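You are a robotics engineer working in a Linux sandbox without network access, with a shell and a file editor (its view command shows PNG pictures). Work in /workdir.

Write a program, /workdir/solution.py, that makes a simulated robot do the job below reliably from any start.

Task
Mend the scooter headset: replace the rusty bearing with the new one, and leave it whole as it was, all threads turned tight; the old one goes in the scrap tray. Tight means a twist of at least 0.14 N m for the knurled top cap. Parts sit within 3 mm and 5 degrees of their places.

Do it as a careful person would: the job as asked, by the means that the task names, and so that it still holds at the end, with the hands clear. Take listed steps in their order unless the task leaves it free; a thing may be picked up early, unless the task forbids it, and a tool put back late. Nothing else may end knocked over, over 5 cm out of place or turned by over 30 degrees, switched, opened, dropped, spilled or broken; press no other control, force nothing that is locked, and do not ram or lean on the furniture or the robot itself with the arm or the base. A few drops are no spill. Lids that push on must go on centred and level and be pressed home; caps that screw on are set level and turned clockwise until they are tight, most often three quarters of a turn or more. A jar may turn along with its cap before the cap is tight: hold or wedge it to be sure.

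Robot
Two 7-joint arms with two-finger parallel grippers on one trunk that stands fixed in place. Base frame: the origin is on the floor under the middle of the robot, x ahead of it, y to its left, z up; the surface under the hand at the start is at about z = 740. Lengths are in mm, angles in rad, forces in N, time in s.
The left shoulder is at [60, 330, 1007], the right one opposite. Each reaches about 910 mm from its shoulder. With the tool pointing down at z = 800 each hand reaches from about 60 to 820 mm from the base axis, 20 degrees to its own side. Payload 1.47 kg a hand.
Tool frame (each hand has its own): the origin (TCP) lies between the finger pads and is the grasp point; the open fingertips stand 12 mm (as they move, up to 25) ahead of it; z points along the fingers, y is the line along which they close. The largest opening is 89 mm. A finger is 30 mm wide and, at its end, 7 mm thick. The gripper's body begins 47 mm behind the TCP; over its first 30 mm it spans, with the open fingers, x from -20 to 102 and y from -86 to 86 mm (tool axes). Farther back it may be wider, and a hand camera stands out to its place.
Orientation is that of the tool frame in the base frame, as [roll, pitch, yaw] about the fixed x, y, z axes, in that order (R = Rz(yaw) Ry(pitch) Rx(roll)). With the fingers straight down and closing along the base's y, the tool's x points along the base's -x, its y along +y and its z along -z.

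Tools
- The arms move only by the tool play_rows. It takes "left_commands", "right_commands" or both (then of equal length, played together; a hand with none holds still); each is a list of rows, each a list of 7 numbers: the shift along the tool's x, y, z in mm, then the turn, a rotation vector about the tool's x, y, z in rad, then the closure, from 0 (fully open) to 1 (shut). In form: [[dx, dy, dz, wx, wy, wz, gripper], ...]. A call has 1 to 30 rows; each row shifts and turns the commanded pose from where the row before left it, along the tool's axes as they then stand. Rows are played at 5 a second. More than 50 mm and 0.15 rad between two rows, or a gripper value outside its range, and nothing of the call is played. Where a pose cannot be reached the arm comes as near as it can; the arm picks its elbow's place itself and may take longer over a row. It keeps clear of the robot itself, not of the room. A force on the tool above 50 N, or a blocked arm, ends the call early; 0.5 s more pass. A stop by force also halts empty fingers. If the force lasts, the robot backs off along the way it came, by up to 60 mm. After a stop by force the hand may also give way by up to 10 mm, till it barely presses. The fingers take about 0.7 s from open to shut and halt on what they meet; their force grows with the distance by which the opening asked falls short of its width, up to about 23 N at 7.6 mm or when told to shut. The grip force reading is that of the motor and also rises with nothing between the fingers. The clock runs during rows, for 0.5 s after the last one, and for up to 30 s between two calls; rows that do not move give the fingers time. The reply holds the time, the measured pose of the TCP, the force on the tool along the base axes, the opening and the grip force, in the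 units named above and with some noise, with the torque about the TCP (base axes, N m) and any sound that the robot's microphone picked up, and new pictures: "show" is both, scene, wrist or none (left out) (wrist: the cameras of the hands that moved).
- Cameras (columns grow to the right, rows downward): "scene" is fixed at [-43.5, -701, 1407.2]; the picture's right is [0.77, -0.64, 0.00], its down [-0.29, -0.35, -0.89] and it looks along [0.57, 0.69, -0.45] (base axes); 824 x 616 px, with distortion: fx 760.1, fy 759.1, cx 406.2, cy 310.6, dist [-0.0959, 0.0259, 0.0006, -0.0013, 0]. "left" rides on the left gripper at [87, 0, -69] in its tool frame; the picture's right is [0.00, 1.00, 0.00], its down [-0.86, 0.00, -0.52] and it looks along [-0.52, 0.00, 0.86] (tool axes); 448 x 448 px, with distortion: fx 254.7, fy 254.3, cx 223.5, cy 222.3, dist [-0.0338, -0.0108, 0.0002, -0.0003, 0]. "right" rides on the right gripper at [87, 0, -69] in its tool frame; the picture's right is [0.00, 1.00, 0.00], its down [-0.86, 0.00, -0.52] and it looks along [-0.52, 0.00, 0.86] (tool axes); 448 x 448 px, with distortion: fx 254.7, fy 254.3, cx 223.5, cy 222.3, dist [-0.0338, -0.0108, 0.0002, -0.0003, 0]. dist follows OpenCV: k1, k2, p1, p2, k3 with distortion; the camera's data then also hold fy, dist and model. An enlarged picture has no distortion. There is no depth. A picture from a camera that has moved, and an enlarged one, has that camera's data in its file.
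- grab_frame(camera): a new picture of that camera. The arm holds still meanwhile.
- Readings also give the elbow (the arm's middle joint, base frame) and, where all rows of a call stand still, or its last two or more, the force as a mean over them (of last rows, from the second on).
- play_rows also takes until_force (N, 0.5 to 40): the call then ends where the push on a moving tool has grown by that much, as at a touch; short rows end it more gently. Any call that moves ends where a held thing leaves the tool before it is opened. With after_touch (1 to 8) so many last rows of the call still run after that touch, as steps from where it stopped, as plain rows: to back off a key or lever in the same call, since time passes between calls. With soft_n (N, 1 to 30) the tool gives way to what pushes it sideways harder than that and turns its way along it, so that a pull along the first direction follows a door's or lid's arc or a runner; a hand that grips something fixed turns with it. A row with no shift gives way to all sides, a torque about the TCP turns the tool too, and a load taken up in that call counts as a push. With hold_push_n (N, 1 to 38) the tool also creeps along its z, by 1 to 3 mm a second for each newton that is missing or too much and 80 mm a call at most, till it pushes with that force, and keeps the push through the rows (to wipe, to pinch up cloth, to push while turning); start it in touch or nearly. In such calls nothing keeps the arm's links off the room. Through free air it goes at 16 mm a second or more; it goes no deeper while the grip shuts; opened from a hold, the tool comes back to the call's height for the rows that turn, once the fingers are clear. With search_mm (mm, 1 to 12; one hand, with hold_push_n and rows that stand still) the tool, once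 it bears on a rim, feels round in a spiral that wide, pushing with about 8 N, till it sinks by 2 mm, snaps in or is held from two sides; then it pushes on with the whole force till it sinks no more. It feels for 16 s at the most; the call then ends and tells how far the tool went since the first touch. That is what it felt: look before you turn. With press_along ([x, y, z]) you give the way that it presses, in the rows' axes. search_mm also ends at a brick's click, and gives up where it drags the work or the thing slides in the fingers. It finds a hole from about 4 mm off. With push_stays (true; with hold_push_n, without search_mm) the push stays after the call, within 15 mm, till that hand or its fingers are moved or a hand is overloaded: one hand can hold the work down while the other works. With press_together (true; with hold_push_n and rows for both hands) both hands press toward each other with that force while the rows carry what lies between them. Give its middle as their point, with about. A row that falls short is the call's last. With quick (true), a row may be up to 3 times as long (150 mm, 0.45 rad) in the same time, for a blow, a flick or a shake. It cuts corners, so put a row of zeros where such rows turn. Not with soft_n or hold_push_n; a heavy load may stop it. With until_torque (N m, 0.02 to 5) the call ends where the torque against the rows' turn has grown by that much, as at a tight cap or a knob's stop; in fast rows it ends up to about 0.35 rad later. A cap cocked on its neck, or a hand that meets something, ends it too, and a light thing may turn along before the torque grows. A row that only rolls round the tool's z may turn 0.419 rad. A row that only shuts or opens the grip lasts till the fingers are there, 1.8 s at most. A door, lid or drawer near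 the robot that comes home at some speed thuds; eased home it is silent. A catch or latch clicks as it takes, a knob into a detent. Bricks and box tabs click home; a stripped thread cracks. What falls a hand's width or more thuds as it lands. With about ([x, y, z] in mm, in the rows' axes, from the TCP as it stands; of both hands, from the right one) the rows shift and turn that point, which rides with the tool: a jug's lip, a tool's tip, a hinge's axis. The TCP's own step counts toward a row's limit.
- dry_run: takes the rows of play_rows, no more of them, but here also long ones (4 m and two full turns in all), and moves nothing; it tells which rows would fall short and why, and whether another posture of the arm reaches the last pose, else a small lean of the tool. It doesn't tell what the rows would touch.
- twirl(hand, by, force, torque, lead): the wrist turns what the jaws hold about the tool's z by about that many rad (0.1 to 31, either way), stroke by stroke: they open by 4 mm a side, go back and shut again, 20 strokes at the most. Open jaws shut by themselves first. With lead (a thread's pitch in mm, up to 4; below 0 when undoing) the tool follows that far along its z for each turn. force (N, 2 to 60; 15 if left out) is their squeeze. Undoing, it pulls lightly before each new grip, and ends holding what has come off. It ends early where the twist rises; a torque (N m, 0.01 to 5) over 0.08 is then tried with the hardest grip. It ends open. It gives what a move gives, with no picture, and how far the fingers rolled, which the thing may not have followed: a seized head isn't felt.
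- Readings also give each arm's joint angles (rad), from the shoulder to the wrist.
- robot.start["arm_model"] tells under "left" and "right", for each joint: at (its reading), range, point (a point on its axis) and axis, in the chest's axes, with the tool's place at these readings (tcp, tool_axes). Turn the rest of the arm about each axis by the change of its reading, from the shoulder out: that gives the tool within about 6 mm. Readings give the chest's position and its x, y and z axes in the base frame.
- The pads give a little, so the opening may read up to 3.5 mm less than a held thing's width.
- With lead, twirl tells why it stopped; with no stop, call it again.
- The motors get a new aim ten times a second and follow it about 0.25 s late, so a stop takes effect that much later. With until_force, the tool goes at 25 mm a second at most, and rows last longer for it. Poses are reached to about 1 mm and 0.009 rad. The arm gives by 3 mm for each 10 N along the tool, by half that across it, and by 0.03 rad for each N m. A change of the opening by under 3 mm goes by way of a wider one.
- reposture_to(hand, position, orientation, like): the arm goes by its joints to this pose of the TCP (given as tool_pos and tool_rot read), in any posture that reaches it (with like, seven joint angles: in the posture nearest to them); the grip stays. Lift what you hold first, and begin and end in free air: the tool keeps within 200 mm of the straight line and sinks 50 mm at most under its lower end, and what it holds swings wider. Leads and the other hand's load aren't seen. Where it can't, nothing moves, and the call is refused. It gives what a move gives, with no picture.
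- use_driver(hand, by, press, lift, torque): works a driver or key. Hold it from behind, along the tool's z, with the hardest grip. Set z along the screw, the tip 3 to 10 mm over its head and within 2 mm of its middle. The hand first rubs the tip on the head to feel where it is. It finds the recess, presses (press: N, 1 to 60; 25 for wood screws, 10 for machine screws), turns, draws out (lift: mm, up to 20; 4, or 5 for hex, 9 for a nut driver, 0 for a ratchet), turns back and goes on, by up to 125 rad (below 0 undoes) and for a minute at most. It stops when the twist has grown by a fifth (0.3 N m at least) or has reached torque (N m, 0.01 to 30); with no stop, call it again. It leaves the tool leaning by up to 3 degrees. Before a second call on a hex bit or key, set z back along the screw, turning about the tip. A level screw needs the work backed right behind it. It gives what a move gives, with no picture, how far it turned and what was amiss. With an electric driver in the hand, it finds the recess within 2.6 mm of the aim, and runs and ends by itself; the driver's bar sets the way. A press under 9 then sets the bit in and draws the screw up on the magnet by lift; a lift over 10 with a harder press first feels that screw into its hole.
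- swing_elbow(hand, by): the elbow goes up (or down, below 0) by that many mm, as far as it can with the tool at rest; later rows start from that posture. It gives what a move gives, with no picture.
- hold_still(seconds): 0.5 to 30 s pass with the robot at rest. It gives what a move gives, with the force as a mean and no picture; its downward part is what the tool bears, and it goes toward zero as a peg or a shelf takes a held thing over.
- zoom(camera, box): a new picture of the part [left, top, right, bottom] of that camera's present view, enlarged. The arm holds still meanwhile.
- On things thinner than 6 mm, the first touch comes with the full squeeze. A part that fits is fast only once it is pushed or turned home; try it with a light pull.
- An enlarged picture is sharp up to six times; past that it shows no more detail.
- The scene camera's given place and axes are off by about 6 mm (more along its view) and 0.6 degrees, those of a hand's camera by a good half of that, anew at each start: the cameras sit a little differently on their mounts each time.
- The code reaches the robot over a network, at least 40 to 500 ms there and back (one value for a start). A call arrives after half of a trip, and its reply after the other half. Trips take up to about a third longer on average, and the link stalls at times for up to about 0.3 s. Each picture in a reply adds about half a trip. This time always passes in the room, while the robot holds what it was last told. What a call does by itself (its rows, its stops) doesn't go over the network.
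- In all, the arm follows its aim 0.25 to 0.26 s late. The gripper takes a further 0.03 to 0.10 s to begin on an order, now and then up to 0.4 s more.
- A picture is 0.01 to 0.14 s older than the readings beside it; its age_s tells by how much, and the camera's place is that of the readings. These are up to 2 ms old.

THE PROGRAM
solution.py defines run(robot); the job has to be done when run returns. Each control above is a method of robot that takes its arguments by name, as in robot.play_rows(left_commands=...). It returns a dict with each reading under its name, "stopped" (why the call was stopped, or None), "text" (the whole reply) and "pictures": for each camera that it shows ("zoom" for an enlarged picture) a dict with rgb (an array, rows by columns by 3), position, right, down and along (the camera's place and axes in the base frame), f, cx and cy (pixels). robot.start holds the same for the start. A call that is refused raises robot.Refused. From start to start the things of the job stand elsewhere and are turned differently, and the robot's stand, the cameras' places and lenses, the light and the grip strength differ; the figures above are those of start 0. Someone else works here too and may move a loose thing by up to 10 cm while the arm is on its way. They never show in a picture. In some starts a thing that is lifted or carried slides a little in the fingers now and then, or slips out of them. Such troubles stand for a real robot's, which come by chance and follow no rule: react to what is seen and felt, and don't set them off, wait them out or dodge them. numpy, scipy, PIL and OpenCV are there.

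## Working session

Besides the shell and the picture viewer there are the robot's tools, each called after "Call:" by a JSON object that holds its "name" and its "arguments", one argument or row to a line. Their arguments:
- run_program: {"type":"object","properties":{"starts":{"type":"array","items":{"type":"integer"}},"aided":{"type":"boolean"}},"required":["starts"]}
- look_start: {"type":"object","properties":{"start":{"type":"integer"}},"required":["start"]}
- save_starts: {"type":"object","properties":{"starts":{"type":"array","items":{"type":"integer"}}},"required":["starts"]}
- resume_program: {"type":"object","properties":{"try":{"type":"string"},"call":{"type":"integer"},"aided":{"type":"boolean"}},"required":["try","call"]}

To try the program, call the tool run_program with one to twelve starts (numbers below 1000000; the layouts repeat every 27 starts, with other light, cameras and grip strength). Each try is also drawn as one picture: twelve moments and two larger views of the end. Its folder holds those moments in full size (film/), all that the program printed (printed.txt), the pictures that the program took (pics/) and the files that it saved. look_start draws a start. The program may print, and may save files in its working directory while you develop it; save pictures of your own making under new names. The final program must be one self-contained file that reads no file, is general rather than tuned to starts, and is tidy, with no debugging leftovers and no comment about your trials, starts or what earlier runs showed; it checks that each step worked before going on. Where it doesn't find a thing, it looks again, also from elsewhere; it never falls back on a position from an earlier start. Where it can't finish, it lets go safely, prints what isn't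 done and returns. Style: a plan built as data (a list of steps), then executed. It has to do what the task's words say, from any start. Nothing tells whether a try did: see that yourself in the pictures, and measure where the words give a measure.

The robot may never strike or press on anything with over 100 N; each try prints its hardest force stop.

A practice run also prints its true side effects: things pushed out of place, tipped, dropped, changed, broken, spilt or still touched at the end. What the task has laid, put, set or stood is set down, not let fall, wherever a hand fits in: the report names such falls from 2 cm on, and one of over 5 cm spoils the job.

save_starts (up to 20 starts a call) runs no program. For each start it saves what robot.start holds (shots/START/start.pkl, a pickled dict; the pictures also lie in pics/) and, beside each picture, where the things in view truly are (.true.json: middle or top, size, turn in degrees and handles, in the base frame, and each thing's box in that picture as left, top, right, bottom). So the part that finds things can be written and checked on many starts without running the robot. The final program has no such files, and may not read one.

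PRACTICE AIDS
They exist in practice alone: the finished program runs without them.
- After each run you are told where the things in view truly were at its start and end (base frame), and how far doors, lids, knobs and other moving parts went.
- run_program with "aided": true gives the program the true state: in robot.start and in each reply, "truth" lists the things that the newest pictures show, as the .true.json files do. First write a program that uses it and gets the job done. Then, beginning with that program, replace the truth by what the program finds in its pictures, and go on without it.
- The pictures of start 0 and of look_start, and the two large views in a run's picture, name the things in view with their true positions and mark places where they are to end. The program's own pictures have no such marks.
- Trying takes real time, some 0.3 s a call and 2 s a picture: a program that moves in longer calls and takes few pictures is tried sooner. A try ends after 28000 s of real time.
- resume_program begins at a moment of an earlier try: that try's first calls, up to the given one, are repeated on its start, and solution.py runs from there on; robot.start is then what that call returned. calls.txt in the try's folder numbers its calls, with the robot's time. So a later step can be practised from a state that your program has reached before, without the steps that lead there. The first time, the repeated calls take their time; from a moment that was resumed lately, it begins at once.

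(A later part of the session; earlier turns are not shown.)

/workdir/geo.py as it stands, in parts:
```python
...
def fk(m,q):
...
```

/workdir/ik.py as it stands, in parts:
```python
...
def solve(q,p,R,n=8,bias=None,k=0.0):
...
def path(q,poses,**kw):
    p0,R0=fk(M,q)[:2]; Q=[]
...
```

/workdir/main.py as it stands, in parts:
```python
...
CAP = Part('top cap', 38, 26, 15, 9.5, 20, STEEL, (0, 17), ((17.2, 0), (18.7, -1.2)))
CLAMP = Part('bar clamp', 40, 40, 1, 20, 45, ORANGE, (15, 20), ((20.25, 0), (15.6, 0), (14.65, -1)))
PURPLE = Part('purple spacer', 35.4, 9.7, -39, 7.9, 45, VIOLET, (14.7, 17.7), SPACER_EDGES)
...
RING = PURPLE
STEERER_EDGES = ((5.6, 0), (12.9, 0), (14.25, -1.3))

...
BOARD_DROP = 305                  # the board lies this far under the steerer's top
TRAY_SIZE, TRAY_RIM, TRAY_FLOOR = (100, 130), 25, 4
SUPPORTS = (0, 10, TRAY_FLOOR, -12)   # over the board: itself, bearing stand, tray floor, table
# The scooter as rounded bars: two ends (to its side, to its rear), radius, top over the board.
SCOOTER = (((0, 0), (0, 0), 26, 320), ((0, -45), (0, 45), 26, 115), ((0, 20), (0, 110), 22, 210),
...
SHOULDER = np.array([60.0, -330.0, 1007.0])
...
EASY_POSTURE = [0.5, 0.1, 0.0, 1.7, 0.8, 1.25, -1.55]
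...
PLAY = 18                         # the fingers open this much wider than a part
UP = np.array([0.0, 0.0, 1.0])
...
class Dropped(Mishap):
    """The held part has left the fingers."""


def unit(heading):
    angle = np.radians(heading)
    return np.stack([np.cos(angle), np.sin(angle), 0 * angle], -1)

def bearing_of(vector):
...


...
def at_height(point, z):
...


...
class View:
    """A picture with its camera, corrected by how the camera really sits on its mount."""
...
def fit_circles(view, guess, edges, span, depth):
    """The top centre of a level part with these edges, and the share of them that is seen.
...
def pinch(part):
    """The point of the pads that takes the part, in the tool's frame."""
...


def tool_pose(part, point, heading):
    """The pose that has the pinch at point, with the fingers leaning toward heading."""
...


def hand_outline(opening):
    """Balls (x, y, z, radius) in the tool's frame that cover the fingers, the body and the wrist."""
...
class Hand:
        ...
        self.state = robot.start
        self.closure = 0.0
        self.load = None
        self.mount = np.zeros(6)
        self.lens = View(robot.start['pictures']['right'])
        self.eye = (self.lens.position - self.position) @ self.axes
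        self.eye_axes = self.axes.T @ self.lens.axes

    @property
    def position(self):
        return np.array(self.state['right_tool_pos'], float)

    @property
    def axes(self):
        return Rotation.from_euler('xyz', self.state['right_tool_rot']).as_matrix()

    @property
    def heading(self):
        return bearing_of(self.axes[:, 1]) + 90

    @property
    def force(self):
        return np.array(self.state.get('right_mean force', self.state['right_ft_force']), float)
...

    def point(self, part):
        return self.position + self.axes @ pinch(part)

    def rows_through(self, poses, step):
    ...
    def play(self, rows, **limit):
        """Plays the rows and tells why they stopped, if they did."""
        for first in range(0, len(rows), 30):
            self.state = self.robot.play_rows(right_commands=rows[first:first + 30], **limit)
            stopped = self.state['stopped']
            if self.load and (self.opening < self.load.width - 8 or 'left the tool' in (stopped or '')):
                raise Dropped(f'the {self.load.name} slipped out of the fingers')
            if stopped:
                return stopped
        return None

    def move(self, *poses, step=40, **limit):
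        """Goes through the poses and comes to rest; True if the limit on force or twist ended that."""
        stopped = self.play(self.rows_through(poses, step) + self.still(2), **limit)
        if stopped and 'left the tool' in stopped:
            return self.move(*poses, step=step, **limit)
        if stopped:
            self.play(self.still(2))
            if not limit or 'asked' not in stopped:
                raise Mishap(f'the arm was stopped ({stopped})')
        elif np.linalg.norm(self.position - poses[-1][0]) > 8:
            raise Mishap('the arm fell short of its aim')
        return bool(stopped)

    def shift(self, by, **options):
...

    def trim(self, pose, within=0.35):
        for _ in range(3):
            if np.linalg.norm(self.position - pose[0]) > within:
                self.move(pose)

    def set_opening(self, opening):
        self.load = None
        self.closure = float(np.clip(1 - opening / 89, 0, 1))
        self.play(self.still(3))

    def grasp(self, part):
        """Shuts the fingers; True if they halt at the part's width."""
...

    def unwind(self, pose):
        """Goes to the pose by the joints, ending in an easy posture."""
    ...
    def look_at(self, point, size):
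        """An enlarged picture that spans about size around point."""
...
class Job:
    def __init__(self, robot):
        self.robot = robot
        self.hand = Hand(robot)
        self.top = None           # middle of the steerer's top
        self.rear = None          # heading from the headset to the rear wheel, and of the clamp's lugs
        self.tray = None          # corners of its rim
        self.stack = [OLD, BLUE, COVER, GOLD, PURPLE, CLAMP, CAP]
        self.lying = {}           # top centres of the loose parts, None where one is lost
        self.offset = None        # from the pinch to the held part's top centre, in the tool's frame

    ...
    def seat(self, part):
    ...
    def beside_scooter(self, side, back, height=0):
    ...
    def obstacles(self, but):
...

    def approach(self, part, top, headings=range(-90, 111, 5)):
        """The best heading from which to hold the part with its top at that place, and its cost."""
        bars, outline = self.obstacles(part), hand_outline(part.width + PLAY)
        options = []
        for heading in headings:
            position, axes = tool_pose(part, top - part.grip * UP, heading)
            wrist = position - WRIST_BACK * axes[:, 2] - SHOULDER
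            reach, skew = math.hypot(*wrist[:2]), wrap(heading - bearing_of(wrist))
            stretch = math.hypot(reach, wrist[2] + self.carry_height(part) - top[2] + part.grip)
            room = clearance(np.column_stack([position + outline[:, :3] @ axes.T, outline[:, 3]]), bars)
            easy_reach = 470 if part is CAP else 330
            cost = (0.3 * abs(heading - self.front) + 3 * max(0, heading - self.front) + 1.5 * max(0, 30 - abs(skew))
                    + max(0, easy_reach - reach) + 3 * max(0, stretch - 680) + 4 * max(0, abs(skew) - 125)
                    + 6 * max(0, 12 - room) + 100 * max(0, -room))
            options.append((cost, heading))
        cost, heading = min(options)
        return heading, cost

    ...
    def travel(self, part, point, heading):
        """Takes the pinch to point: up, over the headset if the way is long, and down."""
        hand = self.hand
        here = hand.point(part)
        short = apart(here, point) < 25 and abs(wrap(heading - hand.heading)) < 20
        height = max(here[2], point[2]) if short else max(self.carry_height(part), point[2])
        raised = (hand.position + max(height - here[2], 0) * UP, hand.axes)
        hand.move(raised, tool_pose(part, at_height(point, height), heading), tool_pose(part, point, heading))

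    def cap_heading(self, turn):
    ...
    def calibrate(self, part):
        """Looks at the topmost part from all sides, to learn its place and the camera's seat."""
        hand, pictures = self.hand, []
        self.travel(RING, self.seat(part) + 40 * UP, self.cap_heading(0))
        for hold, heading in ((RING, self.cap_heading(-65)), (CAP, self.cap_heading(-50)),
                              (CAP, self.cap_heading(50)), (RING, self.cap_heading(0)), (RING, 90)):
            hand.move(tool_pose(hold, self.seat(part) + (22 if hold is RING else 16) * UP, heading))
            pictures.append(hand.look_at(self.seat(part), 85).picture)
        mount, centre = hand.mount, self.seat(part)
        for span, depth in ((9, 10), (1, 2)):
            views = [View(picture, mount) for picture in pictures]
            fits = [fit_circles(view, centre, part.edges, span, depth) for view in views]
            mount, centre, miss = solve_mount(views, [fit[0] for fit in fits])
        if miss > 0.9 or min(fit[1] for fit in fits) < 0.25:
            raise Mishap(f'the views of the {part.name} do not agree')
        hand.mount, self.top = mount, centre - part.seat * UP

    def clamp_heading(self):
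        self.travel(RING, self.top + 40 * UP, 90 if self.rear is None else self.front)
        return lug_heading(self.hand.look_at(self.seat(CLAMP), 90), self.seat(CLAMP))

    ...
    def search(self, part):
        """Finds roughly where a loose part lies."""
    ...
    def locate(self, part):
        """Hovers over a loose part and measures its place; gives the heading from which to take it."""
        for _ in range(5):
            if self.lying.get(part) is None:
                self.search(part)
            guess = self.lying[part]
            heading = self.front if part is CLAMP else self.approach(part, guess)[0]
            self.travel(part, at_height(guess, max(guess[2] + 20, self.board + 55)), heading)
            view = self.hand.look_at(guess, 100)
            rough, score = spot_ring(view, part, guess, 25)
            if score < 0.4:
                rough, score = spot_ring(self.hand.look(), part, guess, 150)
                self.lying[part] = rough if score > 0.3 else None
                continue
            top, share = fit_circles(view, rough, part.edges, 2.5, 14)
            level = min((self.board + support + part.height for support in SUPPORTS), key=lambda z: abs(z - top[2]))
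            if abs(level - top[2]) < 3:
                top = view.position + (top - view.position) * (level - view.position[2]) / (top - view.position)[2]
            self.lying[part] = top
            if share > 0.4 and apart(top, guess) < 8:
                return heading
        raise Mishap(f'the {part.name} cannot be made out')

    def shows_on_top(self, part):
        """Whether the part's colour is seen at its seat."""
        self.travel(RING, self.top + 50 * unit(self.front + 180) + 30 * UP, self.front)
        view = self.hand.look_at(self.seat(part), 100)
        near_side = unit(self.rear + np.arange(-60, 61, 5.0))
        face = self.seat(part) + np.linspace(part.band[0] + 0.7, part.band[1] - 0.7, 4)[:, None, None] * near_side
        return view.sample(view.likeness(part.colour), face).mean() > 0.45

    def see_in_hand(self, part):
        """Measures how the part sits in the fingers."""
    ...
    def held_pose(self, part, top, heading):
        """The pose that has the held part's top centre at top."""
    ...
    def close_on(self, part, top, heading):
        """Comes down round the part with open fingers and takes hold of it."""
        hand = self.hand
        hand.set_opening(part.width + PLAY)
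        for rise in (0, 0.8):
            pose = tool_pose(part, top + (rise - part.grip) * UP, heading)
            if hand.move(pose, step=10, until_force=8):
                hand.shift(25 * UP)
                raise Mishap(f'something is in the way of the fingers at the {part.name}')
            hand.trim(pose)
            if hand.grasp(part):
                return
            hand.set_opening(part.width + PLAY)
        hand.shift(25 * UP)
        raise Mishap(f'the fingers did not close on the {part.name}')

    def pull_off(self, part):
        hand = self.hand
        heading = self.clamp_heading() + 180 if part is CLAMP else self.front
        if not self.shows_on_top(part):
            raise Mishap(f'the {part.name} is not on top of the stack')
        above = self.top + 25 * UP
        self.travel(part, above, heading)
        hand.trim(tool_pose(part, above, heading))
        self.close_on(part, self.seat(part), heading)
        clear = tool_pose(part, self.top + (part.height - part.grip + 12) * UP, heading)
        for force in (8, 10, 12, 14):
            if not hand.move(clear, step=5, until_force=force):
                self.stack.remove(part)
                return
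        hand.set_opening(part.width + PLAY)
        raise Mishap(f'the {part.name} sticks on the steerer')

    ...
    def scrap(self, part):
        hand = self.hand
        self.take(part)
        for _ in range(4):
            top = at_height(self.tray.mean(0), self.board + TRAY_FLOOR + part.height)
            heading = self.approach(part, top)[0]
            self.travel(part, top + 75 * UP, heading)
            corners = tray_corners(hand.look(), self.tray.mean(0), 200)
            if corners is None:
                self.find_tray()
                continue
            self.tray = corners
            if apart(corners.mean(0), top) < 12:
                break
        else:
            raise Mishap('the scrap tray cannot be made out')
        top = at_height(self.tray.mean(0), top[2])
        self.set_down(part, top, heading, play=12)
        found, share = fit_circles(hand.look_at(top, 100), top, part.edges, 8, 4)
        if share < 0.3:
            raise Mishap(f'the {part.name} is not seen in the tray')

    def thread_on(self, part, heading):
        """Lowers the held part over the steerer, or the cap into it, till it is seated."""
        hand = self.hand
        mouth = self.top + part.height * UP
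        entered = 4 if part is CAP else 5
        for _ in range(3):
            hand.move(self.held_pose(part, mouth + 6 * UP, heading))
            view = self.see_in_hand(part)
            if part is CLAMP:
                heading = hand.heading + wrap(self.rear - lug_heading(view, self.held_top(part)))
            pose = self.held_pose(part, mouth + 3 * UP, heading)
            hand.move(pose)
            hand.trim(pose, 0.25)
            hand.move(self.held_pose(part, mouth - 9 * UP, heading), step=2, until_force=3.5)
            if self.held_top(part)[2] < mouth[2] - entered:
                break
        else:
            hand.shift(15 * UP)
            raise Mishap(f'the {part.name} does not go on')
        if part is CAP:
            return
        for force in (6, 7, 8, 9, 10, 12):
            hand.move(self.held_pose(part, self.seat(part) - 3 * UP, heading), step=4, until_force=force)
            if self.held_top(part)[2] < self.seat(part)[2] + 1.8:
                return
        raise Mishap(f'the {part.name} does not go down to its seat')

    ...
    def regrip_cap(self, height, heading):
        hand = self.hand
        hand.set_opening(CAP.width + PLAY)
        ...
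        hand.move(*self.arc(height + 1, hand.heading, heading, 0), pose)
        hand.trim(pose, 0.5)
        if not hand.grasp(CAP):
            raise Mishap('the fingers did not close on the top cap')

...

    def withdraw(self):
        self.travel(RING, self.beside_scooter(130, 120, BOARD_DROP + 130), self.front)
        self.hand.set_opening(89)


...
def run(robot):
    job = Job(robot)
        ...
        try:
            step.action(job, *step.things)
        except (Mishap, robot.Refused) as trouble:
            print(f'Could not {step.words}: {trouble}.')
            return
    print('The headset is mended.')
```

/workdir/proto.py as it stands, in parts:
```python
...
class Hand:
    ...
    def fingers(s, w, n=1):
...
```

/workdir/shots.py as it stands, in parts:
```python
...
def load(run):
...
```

```bash
cd /workdir; grep -v -E '^ |PIC' runs/014_start9/log.txt | sed -E 's/ F\[[^]]*\] T[-0-9.]+//; s/\{[^}]*\}//' | cut -c1-150 | awk 'NR<36 || NR%12==0 || NR>128'; cat t7.py; cat geo.py | head -40
```

```text
1 t1.4 rest_left_arm reposture_to  p[306.6, -93.4, 1248.2] h180.1 w88.7 q[0.68, -0.27, 0.06, 1.49, 0.02, 1.93, -2.4] 
2 t3.1 find_headset reposture_to  p[399.7, -157.0, 1228.3] h90.0 w88.7 q[0.05, -0.42, -0.05, 1.92, 0.77, 1.62, -1.52] 
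3 t4.0 find_headset 2  p[399.6, -156.9, 1227.4] h90.2 w88.7 q[0.05, -0.42, -0.05, 1.92, 0.77, 1.62, -1.52] 
4 t5.2 find_headset 3  p[400.6, -156.8, 1227.7] h89.7 w88.7 q[0.05, -0.42, -0.04, 1.92, 0.76, 1.61, -1.5] 
6 t6.8 find_headset 5  p[510.4, -145.9, 1206.0] h89.8 w88.7 q[0.07, -0.07, -0.04, 1.65, 0.78, 1.55, -1.55] 
8 t8.7 find_headset 6  p[472.4, -4.6, 1149.8] h90.1 w88.7 q[0.23, -0.13, 0.16, 1.88, 0.82, 1.17, -1.43] 
10 t11.7 travel:purple<calibrate:top 11  p[470.3, 9.0, 1142.9] h39.8 w88.7 q[0.04, -0.4, 0.59, 2.21, 0.48, 0.51, -0.35] 
11 t14.4 calibrate:top<find_headset 11  p[469.0, 16.5, 1123.8] h-25.4 w88.7 q[-0.87, -0.85, 1.35, 1.79, 0.2, 1.09, 0.98] 
13 t16.2 calibrate:top<find_headset 6  p[477.0, 12.8, 1116.5] h-10.2 w88.7 q[-1.02, -0.48, 1.49, 1.64, 0.26, 1.26, 0.67] 
15 t19.9 calibrate:top<find_headset 15  p[474.9, 16.4, 1115.9] h89.2 w88.7 q[-0.45, 0.09, 1.08, 1.65, 0.22, 1.24, -0.99] 
17 t22.3 calibrate:top<find_headset 9  p[468.9, 9.5, 1123.9] h39.9 w88.7 q[-0.48, -0.63, 0.97, 2.2, 0.99, 0.69, -0.68] 
19 t24.8 calibrate:top<find_headset 9  p[473.7, 7.0, 1123.5] h90.1 w88.7 q[-0.31, -0.14, 0.69, 1.93, 0.9, 1.15, -1.51] 
21 t28.2 travel:purple<clamp_heading 5  p[471.8, 8.4, 1124.2] h90.0 w88.7 q[-0.31, -0.14, 0.69, 1.92, 0.91, 1.15, -1.5] 
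23 t30.4 travel:purple<overlook 8  p[362.3, -52.4, 1146.2] h90.7 w88.7 q[-0.29, -0.61, 0.46, 2.22, 1.05, 1.47, -1.59] 
25 t32.2 travel:purple<overlook 5  p[361.7, -53.3, 1143.0] h90.8 w88.7 q[-0.29, -0.61, 0.46, 2.22, 1.04, 1.47, -1.59] 
28 t34.0 unscrew_cap<take:top 3  p[361.7, -53.4, 1143.0] h90.8 w56.0 q[-0.29, -0.61, 0.46, 2.22, 1.04, 1.47, -1.59] 
29 t36.8 travel:top<unscrew_cap 11  p[473.2, 16.7, 1109.7] h39.9 w56.0 q[-0.92, -0.52, 1.29, 1.79, 0.64, 1.2, -0.42] 
30 t38.5 unscrew_cap<take:top 4  p[474.7, 17.5, 1089.9] h39.9 w56.0 q[-0.92, -0.52, 1.32, 1.84, 0.65, 1.14, -0.43] 
31 t39.6 regrip_cap<unscrew_cap 3  p[474.7, 17.4, 1089.9] h39.9 w56.0 q[-0.92, -0.52, 1.32, 1.84, 0.65, 1.14, -0.43] 
32 t42.4 regrip_cap<unscrew_cap 11  p[474.1, 14.9, 1089.0] h-19.7 w56.0 q[-1.13, -0.87, 1.34, 1.64, 0.67, 1.41, 0.58] 
33 t43.5 regrip_cap<unscrew_cap 3  p[475.0, 14.2, 1088.6] h-20.1 w56.0 q[-1.14, -0.88, 1.34, 1.64, 0.66, 1.41, 0.59] 
34 t44.7 regrip_cap<unscrew_cap 3  p[474.5, 14.1, 1088.9] h-20.1 w56.0 q[-1.13, -0.88, 1.34, 1.64, 0.66, 1.41, 0.59] 
35 t46.2 regrip_cap<unscrew_cap 3  p[473.7, 15.3, 1088.9] h-20.0 w37.8 q[-1.14, -0.88, 1.34, 1.63, 0.66, 1.42, 0.59] 
36 t50.4 unscrew_cap<take:top 18  p[470.0, 20.0, 1089.1] h100.0 w37.8 q[-1.43, -0.23, 1.85, 1.65, 0.58, 1.36, -1.41] 
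37 t51.7 unscrew_cap<take:top 12  p[470.8, 20.1, 1089.4] h100.1 w37.8 q[-1.44, -0.24, 1.86, 1.64, 0.59, 1.37, -1.41] ["stopped in row 4 (right hand): 
38 t52.6 unscrew_cap<take:top 2  p[470.7, 20.1, 1089.4] h100.2 w37.8 q[-1.44, -0.24, 1.86, 1.64, 0.59, 1.37, -1.41] 
39 t54.4 regrip_cap<unscrew_cap 3  p[470.8, 20.2, 1089.4] h100.1 w55.6 q[-1.44, -0.24, 1.86, 1.64, 0.59, 1.37, -1.41] 
40 t58.7 regrip_cap<unscrew_cap 19  p[475.0, 11.7, 1089.4] h-19.9 w55.6 q[-1.13, -0.86, 1.35, 1.64, 0.64, 1.4, 0.59] 
41 t59.9 regrip_cap<unscrew_cap 3  p[474.7, 13.7, 1088.8] h-20.3 w55.6 q[-1.14, -0.86, 1.36, 1.63, 0.64, 1.41, 0.61] 
42 t61.0 regrip_cap<unscrew_cap 3  p[474.5, 14.2, 1089.6] h-19.8 w55.6 q[-1.14, -0.86, 1.36, 1.63, 0.64, 1.41, 0.6] 
43 t62.6 regrip_cap<unscrew_cap 3  p[473.7, 15.2, 1089.9] h-19.7 w38.1 q[-1.13, -0.86, 1.35, 1.64, 0.64, 1.4, 0.6] 
44 t66.7 unscrew_cap<take:top 18  p[469.7, 20.3, 1090.3] h100.1 w38.1 q[-1.43, -0.23, 1.86, 1.65, 0.57, 1.36, -1.4] 
45 t68.1 unscrew_cap<take:top 12  p[469.9, 20.3, 1090.3] h100.1 w38.1 q[-1.44, -0.23, 1.86, 1.64, 0.58, 1.37, -1.41] ["stopped in row 4 (right hand): 
46 t69.0 unscrew_cap<take:top 2  p[470.4, 20.4, 1090.6] h100.2 w38.1 q[-1.44, -0.24, 1.86, 1.64, 0.58, 1.37, -1.41] 
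47 t71.0 regrip_cap<unscrew_cap 3  p[470.4, 20.4, 1090.6] h100.2 w55.6 q[-1.44, -0.24, 1.86, 1.64, 0.58, 1.37, -1.41] 
48 t75.4 regrip_cap<unscrew_cap 19  p[474.7, 11.0, 1088.8] h-20.2 w55.6 q[-1.12, -0.85, 1.35, 1.65, 0.63, 1.39, 0.61] 
60 t95.9 regrip_cap<unscrew_cap 3  p[474.6, 14.7, 1090.0] h-19.8 w55.9 q[-1.13, -0.84, 1.36, 1.64, 0.63, 1.4, 0.61] 
72 t120.2 unscrew_cap<take:top 12  p[469.3, 20.6, 1091.1] h99.9 w38.0 q[-1.41, -0.23, 1.84, 1.65, 0.57, 1.36, -1.4] ["stopped in row 4 (right hand): t
84 t144.2 regrip_cap<unscrew_cap 19  p[476.4, 12.2, 1091.2] h-20.3 w55.9 q[-1.14, -0.85, 1.36, 1.63, 0.63, 1.4, 0.6] 
96 t167.9 regrip_cap<unscrew_cap 3  p[470.2, 20.4, 1092.3] h100.1 w55.7 q[-1.44, -0.24, 1.86, 1.63, 0.58, 1.38, -1.4] 
108 t195.2 unscrew_cap<take:top 18  p[470.6, 20.8, 1092.6] h100.0 w37.3 q[-1.45, -0.24, 1.87, 1.63, 0.58, 1.38, -1.4] 
120 t219.0 regrip_cap<unscrew_cap 19  p[474.2, 14.1, 1093.1] h-19.9 w55.9 q[-1.12, -0.84, 1.36, 1.63, 0.62, 1.4, 0.61] 
132 t239.7 regrip_cap<unscrew_cap 3  p[474.1, 14.9, 1093.1] h-20.2 w56.3 q[-1.13, -0.82, 1.37, 1.63, 0.61, 1.39, 0.63] 
143 t260.9 set_down:top<put_aside:top 5  p[317.3, 246.6, 840.3] h90.4 w56.5 q[-1.44, -0.62, 2.47, 1.8, 0.88, 0.67, -1.05] 
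145 t263.2 travel:purple<calibrate:bar 18  p[317.6, 247.7, 1108.6] h90.8 w56.5 q[-1.4, -0.42, 2.27, 1.34, 0.54, 1.26, -0.72] ['right hand out of reach
!!! the arm fell short of its aim
from main import *
import main, json, glob, ik, time
from geo import load
np.set_printoptions(precision=2,suppress=True,linewidth=170)
class R: pass
for s in (0,1,3,5,9,11,13,15,18,19,24,25,26):
    T={}
    for f in glob.glob(f'shots/{s}/pics/*.true.json'):
        for t in json.load(open(f))['things']: T[t['name']]=t
    r=R(); r.start=load(s); j=Job(r); j.top=at_height(T['knurled top cap']['centre'],1057); j.rear=-90
    c=at_height(T['scrap tray']['top'],777); y=T['scrap tray']['yaw']
    j.tray=np.array([c+a*65*unit(y)+b*50*unit(y+90) for a,b in ((1,1),(1,-1),(-1,-1),(-1,1))])
    j.lying[NEW]=at_height(T['new bearing']['centre'],771); j.stack=[]
    q0,e=ik.solve(EASY_POSTURE,*tool_pose(RING,j.top+30*UP,90),n=50)
    def sim(part,top,h):
        q,Q=ik.path(q0,[tool_pose(part,at_height(top,j.carry_height(part)),h),tool_pose(part,top-part.grip*UP,h)])
        return 'J4 %.2f J6 %.2f J7 %.2f e%.0f'%(Q[:,3].max(),Q[:,5].min(),np.abs(Q[:,6]).max(),Q[:,7].max()*1000)
    print(s,j.top,'tray',c-j.top,y)
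    t0=time.time()
    for p in (CAP,)+UPPER_RINGS:
        j.lying[p]=j.free_spot(p)
    for p in (CAP,)+UPPER_RINGS+(NEW,):
        h,cost=j.approach(p,j.lying[p]); print('   %-14s'%p.name,(j.lying[p]-j.top)[:2],h,'%.0f'%cost,sim(p,j.lying[p],h))
    top=at_height(c,765); h,cost=j.approach(OLD,top); print('   tray',h,'%.0f'%cost,sim(OLD,top,h))
import pickle, json, numpy as np, cv2
from scipy.spatial.transform import Rotation as Rot
def load(s): return pickle.load(open(f'shots/{s}/start.pkl','rb'))
def ray(p,uv):
    K=np.array([[p['f'],0,p['cx']],[0,p.get('fy',p['f']),p['cy']],[0,0,1]])
    n=cv2.undistortPoints(np.array(uv,float).reshape(-1,1,2),K,np.array(p.get('dist',np.zeros(5)),float)).reshape(-1,2)
    return n[:,:1]*np.array(p['right'])+n[:,1:]*np.array(p['down'])+np.array(p['along'])
def onz(p,uv,z):
    d=ray(p,uv); o=np.array(p['position']); return o+d*((z-o[2])/d[:,2:])
def fk(m,q):
    R=np.eye(3);t=np.zeros(3);pts=[];axs=[]
    for i in range(7):
        a=np.array(m['axis'][i]);a=a/np.linalg.norm(a);p=np.array(m['point'][i])
        pts.append(R@p+t);axs.append(R@a)
        Ri=Rot.from_rotvec(a*(q[i]-m['at'][i])).as_matrix()
        t=t+R@(p-Ri@p);R=R@Ri
    off=np.array([0,0,1007.])
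    return R@np.array(m['tcp'])+t+off,R@np.array(m['tool_axes']).T,np.array(pts)+off,np.array(axs)
if __name__=='__main__':
    d=load(0);p=d['pictures']['scene']
    print(onz(p,[[409,240],[160,328]],740))
    p=d['pictures']['left']
    print(onz(p,[[403,39],[340,268],[322,316]],740), onz(p,[[314,57],[293,204]],755))
    d=load(3);p=d['pictures']['left']
    print(onz(p,[[384,134],[330,275]],740), onz(p,[[314,152],[296,256]],755))
    p=d['pictures']['right']; print(onz(p,[[25,133],[58,252]],755))
    d=load(0)
    for h in ('left','right'):
        print(np.round(fk(d['arm_model'][h],np.zeros(7))[2],1), np.round(fk(d['arm_model'][h],np.zeros(7))[3],2),np.round(fk(d['arm_model'][h],np.zeros(7))[0],1),np.round(fk(d['arm_model'][h],np.zeros(7))[1],2))
    print(np.round(fk(d['arm_model']['left'],[0.981, -0.48, -0.428, 1.555, -0.215, 2.019, -2.639])[2]))
    for s in range(27):
        d=load(s); print(s,d['left_joint angles'],d['left_elbow'],d['right_joint angles'])
```

```bash
cd /workdir; cat > t9.py <<'E'
from main import *
import ik
from geo import fk
np.set_printoptions(precision=2,suppress=True,linewidth=170)
def easy(p,R):
    q,e=ik.solve(EASY_POSTURE,p,R,n=60,bias=EASY_POSTURE,k=0.3); return ik.solve(q,p,R,n=10)
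def excursion(q,p,R):
    q1,e=easy(p,R); p0,R0=fk(ik.M,q)[:2]
    P=np.array([fk(ik.M,q+(q1-q)*s)[0]-(p0+(p-p0)*s) for s in np.linspace(0,1,21)])
    tilt=max(np.degrees(Rotation.from_matrix(fk(ik.M,q+(q1-q)*s)[1]@R.T).magnitude()) for s in np.linspace(0,1,21))
    return q1,f'exc lo{P.min(0)} hi{P.max(0)} tilt {tilt:.0f} e{e*1000:.1f}'
for X,Y in ((471,-34),(471,66),(521,16),(571,16),(621,-34),(621,66)):
    top=np.array([X,Y,1057.]); r=bearing_of(top-SHOULDER); print(X,Y,round(r))
    q,e=easy(*tool_pose(RING,top+80*UP,90))
    for name,views in (('old',((RING,r),(RING,r-65),(CAP,r-50),(CAP,r+50),(RING,r),(RING,90))),('new',((RING,90),(CAP,90),(CAP,r-50),(RING,r-50),(CAP,r),(CAP,90),(RING,90)))):
        q1,Q=ik.path(q,[tool_pose(h,top+37*UP,a) for h,a in views]); print('  cal',name,q1,'J4max %.2f e %.1f'%(Q[:,3].max(),Q[:,7].max()*1000))
    print('     ',excursion(q1,*fk(ik.M,q1)[:2])[1])
    q1,Q=ik.path(q,[tool_pose(CAP,top+37*UP,r),tool_pose(CAP,top+5*UP,r)]+[tool_pose(CAP,top+5*UP,r+a) for a in (-60,0,60,0)*3]+[tool_pose(CAP,top+5*UP,r+60)]); print('  strokes',q1,'e %.1f'%(Q[:,7].max()*1000))
    ps=tool_pose(CAP,top+[-100,-40,45],90)
    q1,Q=ik.path(q1,[tool_pose(CAP,top+31*UP,r+60),ps]); print('     ',q1,'e %.1f'%(Q[:,7].max()*1000),excursion(q1,*ps)[1])
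E
python3 t9.py
```

```text
471 -34 36
  cal old [-0.14 -0.18  0.41  1.98  0.89  1.22 -1.57] J4max 2.36 e 0.0
  cal new [ 0.56 -0.17 -0.21  2.    0.78  1.14 -1.5 ] J4max 2.08 e 0.0
      exc lo[-0.06 -0.03 -0.  ] hi[0.  0.  0.2] tilt 0 e0.0
  strokes [ 0.34 -0.03  0.15  1.79  0.34  1.26 -1.27] e 0.0
      [ 0.33 -0.4   0.15  2.04  0.38  1.35 -1.15] e 0.0 exc lo[-0. -0.  0.] hi[0.   0.   0.01] tilt 0 e0.0
471 66 44
  cal old [-0.71  1.15  1.93  1.87 -0.82  1.01 -0.33] J4max 2.18 e 0.0
  cal new [ 0.62 -0.03 -0.08  1.87  0.8   1.   -1.37] J4max 1.87 e 0.0
      exc lo[-0. -0.  0.] hi[0.   0.   0.02] tilt 0 e0.0
  strokes [ 0.47  0.2   0.2   1.52  0.29  1.29 -1.21] e 0.0
      [ 0.49 -0.21  0.22  1.88  0.33  1.25 -0.93] e 0.0 exc lo[-0. -0.  0.] hi[0. 0. 0.] tilt 0 e0.0
521 16 37
  cal old [-0.91  0.74  1.73  1.82 -0.16  0.9  -0.85] J4max 2.16 e 0.0
  cal new [ 0.55  0.05 -0.16  1.76  0.82  1.13 -1.47] J4max 1.83 e 0.0
      exc lo[ 0.    0.   -0.03] hi[0.01 0.   0.  ] tilt 0 e0.0
  strokes [ 0.45  0.22  0.09  1.49  0.31  1.3  -1.22] e 0.0
      [ 0.46 -0.17  0.1   1.84  0.32  1.3  -1.07] e 0.0 exc lo[-0. -0. -0.] hi[0. 0. 0.] tilt 0 e0.0
571 16 34
  cal old [ 0.01  0.22  0.4   1.57  0.71  1.13 -1.42] J4max 2.02 e 0.0
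  cal new [ 0.49  0.21 -0.16  1.56  0.84  1.2  -1.48] J4max 1.68 e 0.0
      exc lo[ 0.   -0.01 -0.1 ] hi[0.02 0.   0.  ] tilt 0 e0.0
  strokes [ 0.49  0.38 -0.01  1.26  0.33  1.37 -1.21] e 0.0
      [ 0.52 -0.02 -0.01  1.68  0.31  1.32 -1.11] e 0.0 exc lo[-0. -0.  0.] hi[0. 0. 0.] tilt 0 e0.0
621 -34 28
  cal old [ 0.02  0.35  0.27  1.38  0.7   1.26 -1.47] J4max 1.96 e 0.0
  cal new [ 0.36  0.35 -0.17  1.37  0.85  1.34 -1.54] J4max 1.61 e 0.0
      exc lo[ 0.   -0.01 -0.09] hi[0.01 0.   0.  ] tilt 0 e0.0
  strokes [ 0.43  0.46 -0.08  1.14  0.36  1.41 -1.21] e 0.0
      [ 0.46  0.06 -0.09  1.57  0.34  1.39 -1.24] e 0.0 exc lo[ 0.  0. -0.] hi[0. 0. 0.] tilt 0 e0.0
621 66 35
  cal old [ 0.33  0.47  0.1   1.22  0.72  1.19 -1.34] J4max 1.74 e 8.5
  cal new [ 0.05  0.51  0.52  1.23  0.5   1.12 -1.25] J4max 1.23 e 13.4
      exc lo[  0.     0.   -10.11] hi[0.43 0.35 0.  ] tilt 1 e0.0
  strokes [ 0.54  0.9  -0.17  0.42  0.46  1.69 -1.13] e 0.9
      [ 0.63  1.28  0.26 -0.58  0.02  2.22 -0.88] e 15.7 exc lo[-0.  0.  0.] hi[12.58 73.97 45.26] tilt 9 e0.0
```

```bash
cd /workdir; python3 - <<'E'
import json,glob,math
for s in range(27):
    T={}
    for f in glob.glob(f'shots/{s}/pics/*.true.json'):
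        for t in json.load(open(f))['things']: T.setdefault(t['name'],{}).update(t)
    c=T['knurled top cap']['centre']; tr=T['scrap tray']
    print(s,c[:2],round(math.hypot(c[0]-60,c[1]+330)),'tray',[round(tr['top'][0]-c[0]),round(tr['top'][1]-c[1])],round(tr['yaw']), 'new',[round(T['new bearing']['centre'][i]-c[i]) for i in (0,1)])
E
python3 t7.py 2>&1 | head -60
```

```text
0 [471.0, 16.0] 537 tray [-21, 158] -149 new [-160, 150]
1 [521.0, -34.0] 548 tray [-43, 157] -154 new [-160, 150]
2 [471.0, 16.0] 537 tray [-4, 145] 3 new [-160, 150]
3 [621.0, -34.0] 634 tray [-15, 210] 90 new [-160, 150]
4 [621.0, -33.0] 635 tray [-15, 209] 90 new [-160, 149]
5 [471.0, 16.0] 537 tray [-32, 153] 10 new [-160, 150]
6 [621.0, -33.0] 635 tray [-18, 138] -168 new [-160, 149]
7 [621.0, -34.0] 634 tray [-15, 210] 90 new [-160, 150]
8 [621.0, -34.0] 634 tray [-15, 210] 90 new [-160, 150]
9 [471.0, 16.0] 537 tray [-168, 6] 103 new [-160, 150]
10 [471.0, 16.0] 537 tray [-34, 168] 94 new [-160, 150]
11 [571.0, 67.0] 647 tray [-15, 209] 90 new [-160, 149]
12 [521.0, -34.0] 548 tray [-15, 210] 90 new [-160, 150]
13 [521.0, -34.0] 548 tray [-173, 4] -131 new [-160, 150]
14 [571.0, -34.0] 591 tray [-21, 146] 159 new [-160, 150]
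15 [621.0, -34.0] 634 tray [2, 136] 173 new [-160, 150]
16 [621.0, -33.0] 635 tray [-42, 158] -141 new [-160, 149]
17 [621.0, -34.0] 634 tray [-15, 210] 90 new [-160, 150]
18 [571.0, 66.0] 646 tray [-152, -18] 38 new [-160, 150]
19 [521.0, 66.0] 608 tray [-40, 178] -15 new [-160, 150]
20 [621.0, -33.0] 635 tray [-38, 172] 42 new [-160, 149]
21 [621.0, -34.0] 634 tray [-39, 170] -69 new [-160, 150]
22 [571.0, -34.0] 591 tray [-18, 156] -83 new [-160, 150]
23 [621.0, -34.0] 634 tray [-15, 210] 90 new [-160, 150]
24 [571.0, 17.0] 618 tray [-153, -48] 89 new [-160, 149]
25 [471.0, 16.0] 537 tray [-171, 42] -171 new [-160, 150]
26 [521.0, 16.0] 576 tray [-42, 162] 163 new [-160, 150]
0 [ 471.   16. 1057.] tray [ -21.  158. -280.] -149.0
   top cap        [-150.  230.] 90 3 J4 1.96 J6 0.38 J7 1.40 e0
   bar clamp      [-150.   40.] 90 0 J4 2.56 J6 0.48 J7 2.49 e0
   purple spacer  [-150.  290.] 90 0 J4 1.97 J6 -0.17 J7 1.52 e0
   gold spacer    [-150. -350.] 90 11 J4 2.72 J6 1.06 J7 2.81 e0
   dust cover     [-150.  -40.] 90 40 J4 2.74 J6 0.59 J7 2.62 e0
   centring ring  [-150. -410.] 80 9 J4 2.68 J6 1.07 J7 2.87 e0
   new bearing    [-160.  150.] 90 0 J4 2.29 J6 0.28 J7 2.47 e0
   tray -25 65 J4 2.18 J6 0.36 J7 2.28 e0
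1 [ 521.  -34. 1057.] tray [ -43.  157. -280.] -154.0
   top cap        [-150.  230.] 90 0 J4 1.93 J6 0.38 J7 1.50 e0
   bar clamp      [-150.   -0.] 90 0 J4 2.61 J6 0.65 J7 2.48 e0
   purple spacer  [-150. -230.] 90 0 J4 2.67 J6 0.99 J7 2.70 e0
   gold spacer    [-150.   80.] 90 0 J4 2.46 J6 0.54 J7 2.49 e0
   dust cover     [-150. -300.] 90 0 J4 2.57 J6 1.11 J7 2.77 e0
   centring ring  [-150. -170.] 90 14 J4 2.72 J6 0.89 J7 2.65 e0
   new bearing    [-160.  150.] 35 16 J4 2.54 J6 -0.46 J7 1.48 e0
   tray -35 49 J4 2.18 J6 0.36 J7 2.35 e0
3 [ 621.  -34. 1057.] tray [ -15.  210. -280.] 90.0
   top cap        [-150.   20.] 90 0 J4 2.19 J6 0.48 J7 1.52 e0
   bar clamp      [-150. -100.] 90 0 J4 2.37 J6 0.88 J7 2.44 e0
   purple spacer  [-150. -180.] 90 0 J4 2.36 J6 0.98 J7 2.56 e0
   gold spacer    [-150. -240.] 90 0 J4 2.31 J6 1.07 J7 2.60 e0
   dust cover     [-150. -310.] 90 0 J4 2.22 J6 1.18 J7 2.66 e0
   centring ring  [-150.   80.] 90 0 J4 2.17 J6 0.61 J7 2.31 e0
   new bearing    [-160.  150.] 90 0 J4 2.06 J6 0.50 J7 2.19 e0
   tray 20 21 J4 1.69 J6 -0.03 J7 1.49 e0
5 [ 471.   16. 1057.] tray [ -32.  153. -280.] 10.0
   top cap        [-150.  230.] 90 3 J4 1.96 J6 0.38 J7 1.40 e0
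   bar clamp      [-150.   40.] 90 0 J4 2.56 J6 0.48 J7 2.49 e0
   purple spacer  [-150.  290.] 90 0 J4 1.97 J6 -0.17 J7 1.52 e0
   gold spacer    [-150. -350.] 90 11 J4 2.72 J6 1.06 J7 2.81 e0
   dust cover     [-150.  -40.] 90 40 J4 2.74 J6 0.59 J7 2.62 e0
   centring ring  [-150. -410.] 80 9 J4 2.68 J6 1.07 J7 2.87 e0
   new bearing    [-160.  150.] 90 0 J4 2.29 J6 0.28 J7 2.47 e0
   tray 10 73 J4 2.16 J6 0.36 J7 2.13 e0
9 [ 471.   16. 1057.] tray [-168.    6. -280.] 103.0
   top cap        [-150.  230.] 90 3 J4 1.96 J6 0.38 J7 1.40 e0
   bar clamp      [-150. -350.] 90 11 J4 2.72 J6 1.05 J7 2.71 e0
   purple spacer  [-150.  290.] 90 0 J4 1.97 J6 -0.17 J7 1.52 e0
   gold spacer    [-150. -270.] 90 49 J4 2.86 J6 0.89 J7 2.70 e0
   dust cover     [-150. -430.] 75 6 J4 2.68 J6 1.05 J7 2.91 e0
   centring ring  [-150. -100.] 90 61 J4 2.84 J6 0.66 J7 2.63 e0
   new bearing    [-160.  150.] 90 0 J4 2.29 J6 0.28 J7 2.47 e0
   tray 5 26 J4 2.66 J6 0.09 J7 1.40 e0
11 [ 571.   67. 1057.] tray [ -15.  209. -280.] 90.0
   top cap        [-150.  -10.] 90 0 J4 2.20 J6 0.39 J7 1.35 e0
   bar clamp      [-150. -100.] 90 0 J4 2.45 J6 0.70 J7 2.42 e0
   purple spacer  [-150. -180.] 90 0 J4 2.53 J6 0.81 J7 2.54 e0
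   gold spacer    [-150. -240.] 90 0 J4 2.55 J6 0.89 J7 2.59 e0
   dust cover     [-150.   60.] 90 0 J4 2.15 J6 0.45 J7 2.30 e0
   centring ring  [-150. -300.] 90 0 J4 2.53 J6 0.98 J7 2.63 e0
   new bearing    [-160.  149.] 90 0 J4 1.94 J6 0.27 J7 2.07 e0
   tray 25 33 J4 1.62 J6 0.11 J7 1.34 e0
13 [ 521.  -34. 1057.] tray [-173.    4. -280.] -131.0
   top cap        [-150.  230.] 90 0 J4 1.93 J6 0.38 J7 1.50 e0
   bar clamp      [-150. -230.] 90 0 J4 2.67 J6 0.99 J7 2.63 e0
   purple spacer  [-150. -310.] 90 0 J4 2.54 J6 1.13 J7 2.78 e0
   gold spacer    [-150.  290.] 90 0 J4 1.92 J6 0.03 J7 2.06 e0
   dust cover     [-150. -150.] 90 17 J4 2.72 J6 0.86 J7 2.65 e0
```

```bash
cd /workdir; sed -n 310,318p runs/014_start3/calls.txt | cut -c1-300; python3 - <<'E'
import re,numpy as np
L=[l for l in open('runs/014_start3/log.txt') if re.match(r'\d+ t',l)]
P=[(l.split()[2],l.split()[3],np.array(eval(re.search(r' p(\[.*?\])',l).group(1))),float(re.search(r' w([\d.]+)',l).group(1))) for l in L]
run=[]
for a,b in zip(P,P[1:]):
    if a[0].startswith(('close_on','pull_off','thread_on')) or b[0].startswith('close_on'): 
        if np.linalg.norm(b[2]-a[2])<3: print(b[0][:22],b[1],np.round(b[2]-a[2],1),b[3])
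        else: print('--')
E
```

```text
310 607.3 s play_rows
311 607.6 s zoom
312 609.1 s play_rows
313 612.1 s play_rows
314 613.5 s play_rows
315 614.8 s play_rows
316 616.2 s play_rows
317 618.0 s play_rows
318 619.7 s play_rows
close_on:bar<pull_off: 3 [ 0.  -0.1  0.1] 57.6
--
close_on:bar<pull_off: 3 [-0.3  0.  -0.9] 57.6
close_on:bar<pull_off: 3 [0.2 0.  0.7] 57.6
close_on:bar<pull_off: 3 [ 0.  -0.1 -0.7] 57.6
close_on:bar<pull_off: 3 [-0.2  0.1  0.3] 40.2
--
--
pull_off:purple<take:p 3 [-0.1  0.   0. ] 58.7
pull_off:purple<take:p 3 [-1.1  0.6  1. ] 58.7
close_on:purple<pull_o 3 [0. 0. 0.] 53.3
--
close_on:purple<pull_o 3 [-0.1  0.   0.1] 53.3
close_on:purple<pull_o 3 [0.4 0.1 1.1] 53.3
close_on:purple<pull_o 3 [-0.9  0.4 -0.2] 53.3
close_on:purple<pull_o 3 [0. 0. 0.] 35.2
--
--
pull_off:gold<take:gol 3 [0.1 0.7 1.3] 53.3
pull_off:gold<take:gol 3 [ 0.2  0.1 -1.2] 53.3
close_on:gold<pull_off 3 [ 0.   0.  -0.1] 53.3
--
close_on:gold<pull_off 3 [-0.2 -1.5 -0.6] 53.3
close_on:gold<pull_off 3 [0.6 2.2 0.2] 53.3
close_on:gold<pull_off 3 [-0.5 -0.9  0.1] 53.3
close_on:gold<pull_off 3 [0. 0. 0.] 35.3
--
--
pull_off:dust<take:dus 3 [-0.1  0.1 -0.7] 53.1
close_on:dust<pull_off 3 [-0.1  0.1  0.1] 66.4
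--
close_on:dust<pull_off 3 [-0.3 -1.  -0.5] 66.4
close_on:dust<pull_off 3 [-0.2  0.   0. ] 66.4
close_on:dust<pull_off 3 [ 0.7  0.9 -1.3] 66.4
close_on:dust<pull_off 3 [-0.3  0.   0.1] 48.2
--
--
pull_off:centring<take 3 [-0.3  1.3 -0.8] 65.5
pull_off:centring<take 3 [0.  0.  0.6] 65.5
close_on:centring<pull 3 [-0.1  0.1  0. ] 54.6
--
close_on:centring<pull 3 [-0.9 -1.6  0.1] 54.6
close_on:centring<pull 3 [ 0.2 -0.1 -0.9] 54.6
close_on:centring<pull 3 [-0.3  0.7  0.8] 54.6
close_on:centring<pull 3 [-0.1  0.   0. ] 36.2
--
--
pull_off:rusty<take:ru 3 [0.5 1.1 1.1] 54.3
pull_off:rusty<take:ru 3 [-0.4 -0.8  0.3] 54.3
close_on:rusty<pull_of 3 [0. 0. 0.] 59.8
--
close_on:rusty<pull_of 3 [-0.4  0.1  0.1] 59.8
close_on:rusty<pull_of 3 [ 0.2  1.1 -0.6] 59.8
close_on:rusty<pull_of 3 [-0.3 -0.8 -0.1] 59.8
close_on:rusty<pull_of 3 [ 0.  -0.1  0.2] 41.3
--
--
close_on:new<pick_up:n 3 [0.1 0.  0.2] 59.5
--
close_on:new<pick_up:n 3 [0.8 0.1 1.1] 59.5
close_on:new<pick_up:n 3 [0. 0. 0.] 41.5
--
--
thread_on:new<fit:new 3 [-0.1 -0.3  1.1] 41.5
--
--
thread_on:new<fit:new 2 [-0.1  0.2  0. ] 41.5
fit:new 3 [0.1 0.  0. ] 59.7
close_on:centring<pick 3 [0.  0.1 0.1] 54.8
--
close_on:centring<pick 3 [-1.   0.8  1.3] 54.9
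close_on:centring<pick 3 [ 1.  -0.4 -0.1] 54.9
close_on:centring<pick 3 [-1.1  0.   0.2] 54.4
close_on:centring<pick 3 [ 0.6 -0.7  0.3] 0.0
close_on:centring<pick 3 [-0.5  0.4 -0.2] 54.9
close_on:centring<pick 3 [1.  0.1 0.1] 54.9
close_on:centring<pick 3 [-1.4  0.8  1.1] 54.9
close_on:centring<pick 3 [ 1.1 -0.5 -0.7] 54.9
close_on:centring<pick 3 [-0.9  0.3 -0.2] 54.9
close_on:centring<pick 3 [ 0.   0.  -0.1] 0.2
close_on:centring<pick 3 [ 0.1 -0.2  0.2] 55.3
--
```

```bash
cd /workdir; cp main.py main_v1.py; python3 - <<'E'
s=open('main.py').read()
def rep(a,b,n=1):
    global s
    assert s.count(a)==n,(a,s.count(a))
    s=s.replace(a,b)
rep("((20.25, 0), (15.6, 0), (14.65, -1)))","((20.25, 0), (15.55, 0)))")
rep("STEERER_EDGES = ((5.6, 0), (12.9, 0), (14.25, -1.3))","STEERER_EDGES = ((5.6, -1), (13.05, -1), (14.3, -2.3))")
rep("SUPPORTS = (0, 10, TRAY_FLOOR, -12)   # over the board: itself, bearing stand, tray floor, table\n","")
rep('''    def trim(self, pose, within=0.35):
        for _ in range(3):
            if np.linalg.norm(self.position - pose[0]) > within:
                self.move(pose)
''','''    def trim(self, pose, within=0.6):
        """Takes up the small miss with which a move ends."""
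        for _ in range(3):
            if np.linalg.norm(self.position - pose[0]) > within:
                self.move((0.4 * self.position + 0.6 * pose[0], pose[1]))
''')
rep('''    def point(self, part):
        return self.position + self.axes @ pinch(part)
''','''    @property
    def wound_up(self):
        return abs(self.state['right_joint angles'][2]) > 0.7

    def point(self, part):
        return self.position + self.axes @ pinch(part)
''')
rep('''        if stopped and 'left the tool' in stopped:
            return''','''        if stopped and 'left the tool' in stopped:
            return''')
rep('''            if self.load and (self.opening < self.load.width - 8 or 'left the tool' in (stopped or '')):
                raise Dropped(f'the {self.load.name} slipped out of the fingers')
''','''            if self.load and (self.opening < self.load.width - 8 or 'left the tool' in (stopped or '')):
                part, self.load = self.load, None
                raise Dropped(part)
''')
rep('''    """The held part has left the fingers."""
''','''    """The held part has left the fingers."""

    def __init__(self, part):
        super().__init__(f'the {part.name} slipped out of the fingers')
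        self.part = part
''')
rep('''    def approach(self, part, top, headings=range(-90, 111, 5)):
        """The best heading from which to hold the part with its top at that place, and its cost."""
        bars, outline = self.obstacles(part), hand_outline(part.width + PLAY)
''','''    def approach(self, part, top, headings=range(-90, 111, 5), play=PLAY):
        """The best heading from which to hold the part with its top at that place, and its cost."""
        bars, outline = self.obstacles(part), hand_outline(part.width + play)
''')
rep('''        raised = (hand.position + max(height - here[2], 0) * UP, hand.axes)
        hand.move(raised, tool_pose(part, at_height(point, height), heading), tool_pose(part, point, heading))
''','''        way = [(hand.position + max(height - here[2], 0) * UP, hand.axes)]
        if hand.wound_up and not short:
            free_air = tool_pose(part, self.beside_scooter(110, 40, BOARD_DROP + 75), self.front)
            hand.move(way.pop(), free_air)
            hand.unwind(free_air)
        hand.move(*way, tool_pose(part, at_height(point, height), heading), tool_pose(part, point, heading))
''')
rep('''        self.travel(RING, self.seat(part) + 40 * UP, self.cap_heading(0))
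        for hold, heading in ((RING, self.cap_heading(-65)), (CAP, self.cap_heading(-50)),
                              (CAP, self.cap_heading(50)), (RING, self.cap_heading(0)), (RING, 90)):
''','''        self.travel(RING, self.seat(part) + 30 * UP, self.front)
        for hold, heading in ((RING, self.front), (CAP, self.cap_heading(50)), (CAP, self.cap_heading(-50)),
                              (RING, self.cap_heading(-55)), (CAP, self.cap_heading(0))):
''')
rep("for span, depth in ((9, 10), (1, 2)):","for span, depth in ((9, 10), (2, 4), (1, 2)):")
rep('''        self.rear = None          # heading from the headset to the rear wheel, and of the clamp's lugs
''','''        self.rear = -90           # heading from the headset to the rear wheel, and of the clamp's lugs
''')
rep("self.travel(RING, self.top + 40 * UP, 90 if self.rear is None else self.front)","self.travel(RING, self.top + 40 * UP, self.front)")
rep('''            level = min((self.board + support + part.height for support in SUPPORTS), key=lambda z: abs(z - top[2]))
            if abs(level - top[2]) < 3:
''','''            level = self.board + part.height
            if abs(level - top[2]) < 2.5:
''')
rep('''        view = self.hand.look_at(self.seat(part), 100)
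        near_side''','''        view = self.hand.look_at((self.seat(part) + self.top) / 2, 90)
        self.sight_steerer(view)
        near_side''')
rep('''    def shows_on_top(self, part):
''','''    def sight_steerer(self, view):
        top, share = fit_circles(view, self.top, STEERER_EDGES, 1.5, 0)
        if share > 0.5:
            self.top = at_height(top, self.top[2])

    def shows_on_top(self, part):
''')
rep('''        for rise in (0, 0.8):
            pose = tool_pose(part, top + (rise - part.grip) * UP, heading)
''','''        for _ in range(2):
            pose = tool_pose(part, top - part.grip * UP, heading)
''')
rep('''                return
            hand.set_opening(part.width + PLAY)
        hand.shift(25 * UP)
''','''                return
            top = top + math.copysign(0.8, hand.opening - part.width) * UP
            hand.set_opening(part.width + PLAY)
        hand.shift(25 * UP)
''')
rep('''        hand.trim(tool_pose(part, above, heading))
''','')
rep("heading = self.approach(part, top)[0]\n            self.travel(part, top + 75","heading = self.approach(part, top, play=12)[0]\n            self.travel(part, top + 75")
rep('''        mouth = self.top + part.height * UP
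        entered = 4 if part is CAP else 5
        for _ in range(3):
            hand.move(self.held_pose(part, mouth + 6 * UP, heading))
            view = self.see_in_hand(part)
''','''        entered = 4 if part is CAP else 5
        for _ in range(3):
            hand.move(self.held_pose(part, self.top + (part.height + 6) * UP, heading))
            view = self.see_in_hand(part)
            if part is not CAP:
                self.sight_steerer(view)
            mouth = self.top + part.height * UP
''')
rep("hand.trim(pose, 0.25)","hand.trim(pose, 0.5)")
rep("hand.trim(pose, 0.5)\n        if not hand.grasp(CAP)","hand.trim(pose, 1.2)\n        if not hand.grasp(CAP)")
rep('''    def withdraw(self):
''','''    def recover(self, trouble):
        """Gets the hand empty and clear of the work after a mishap."""
        hand = self.hand
        if isinstance(trouble, Dropped):
            self.lying[trouble.part] = None
            if trouble.part in self.stack:
                self.stack.remove(trouble.part)

    def withdraw(self):
''')
rep('''        try:
            step.action(job, *step.things)
        except (Mishap, robot.Refused) as trouble:
            print(f'Could not {step.words}: {trouble}.')
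            return
''','''        for _ in range(3):
            try:
                step.action(job, *step.things)
                break
            except (Mishap, robot.Refused) as trouble:
                job.recover(trouble)
        else:
            print(f'Could not {step.words}.')
            return
''')
open('main.py','w').write(s)
E
cat main.py dev.py > solution.py; python3 - <<'E'
import numpy as np
from main import *
from shots import load
S=load('014_start3')
mount=np.r_[-1.08,-0.54,-3.76,np.radians([-0.01,0.03,-0.06])]; top=np.array([622.05,-31.66,1056.93])
for i,s in enumerate(S):
    if s['tag'].startswith(('shows_on','see_in_hand')) and 'set_down' not in s['tag']:
        v=View(s['pic'],mount); t,sh=fit_circles(v,top,STEERER_EDGES,1.5,0); print(i,s['tag'],np.round(t-top,2),round(sh,2))
E
```

```text
12 see_in_hand:top<take:top [0.04 1.08 0.  ] 0.23
21 shows_on_top:bar<pull_off:bar [ 0.16 -0.2   0.  ] 0.81
22 see_in_hand:bar<take:bar [ 0.74 -0.08 -0.  ] 0.81
25 shows_on_top:purple<pull_off:purple [-0.01 -0.39 -0.  ] 0.83
26 see_in_hand:purple<take:purple [ 1.54 -0.9   0.  ] 0.39
29 shows_on_top:gold<pull_off:gold [ 0.38 -0.28 -0.  ] 0.81
30 see_in_hand:gold<take:gold [ 0.33  0.01 -0.  ] 0.72
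33 shows_on_top:dust<pull_off:dust [ 0.17 -0.2  -0.  ] 0.8
34 see_in_hand:dust<take:dust [ 0.5  -0.09 -0.  ] 0.69
37 shows_on_top:centring<pull_off:centring [ 0.13 -0.39 -0.  ] 0.84
38 see_in_hand:centring<take:centring [-0.08 -0.15  0.  ] 0.77
41 shows_on_top:rusty<pull_off:rusty [-0.07 -0.54 -0.  ] 0.83
42 see_in_hand:rusty<take:rusty [-0.11 -0.2  -0.  ] 0.68
47 see_in_hand:new<take:new [-1.5 -1.5  0. ] 0.0
48 see_in_hand:new<thread_on:new [-0.01  0.07 -0.  ] 0.79
49 shows_on_top:new<fit:new [ 0.04 -0.24 -0.  ] 0.81
```

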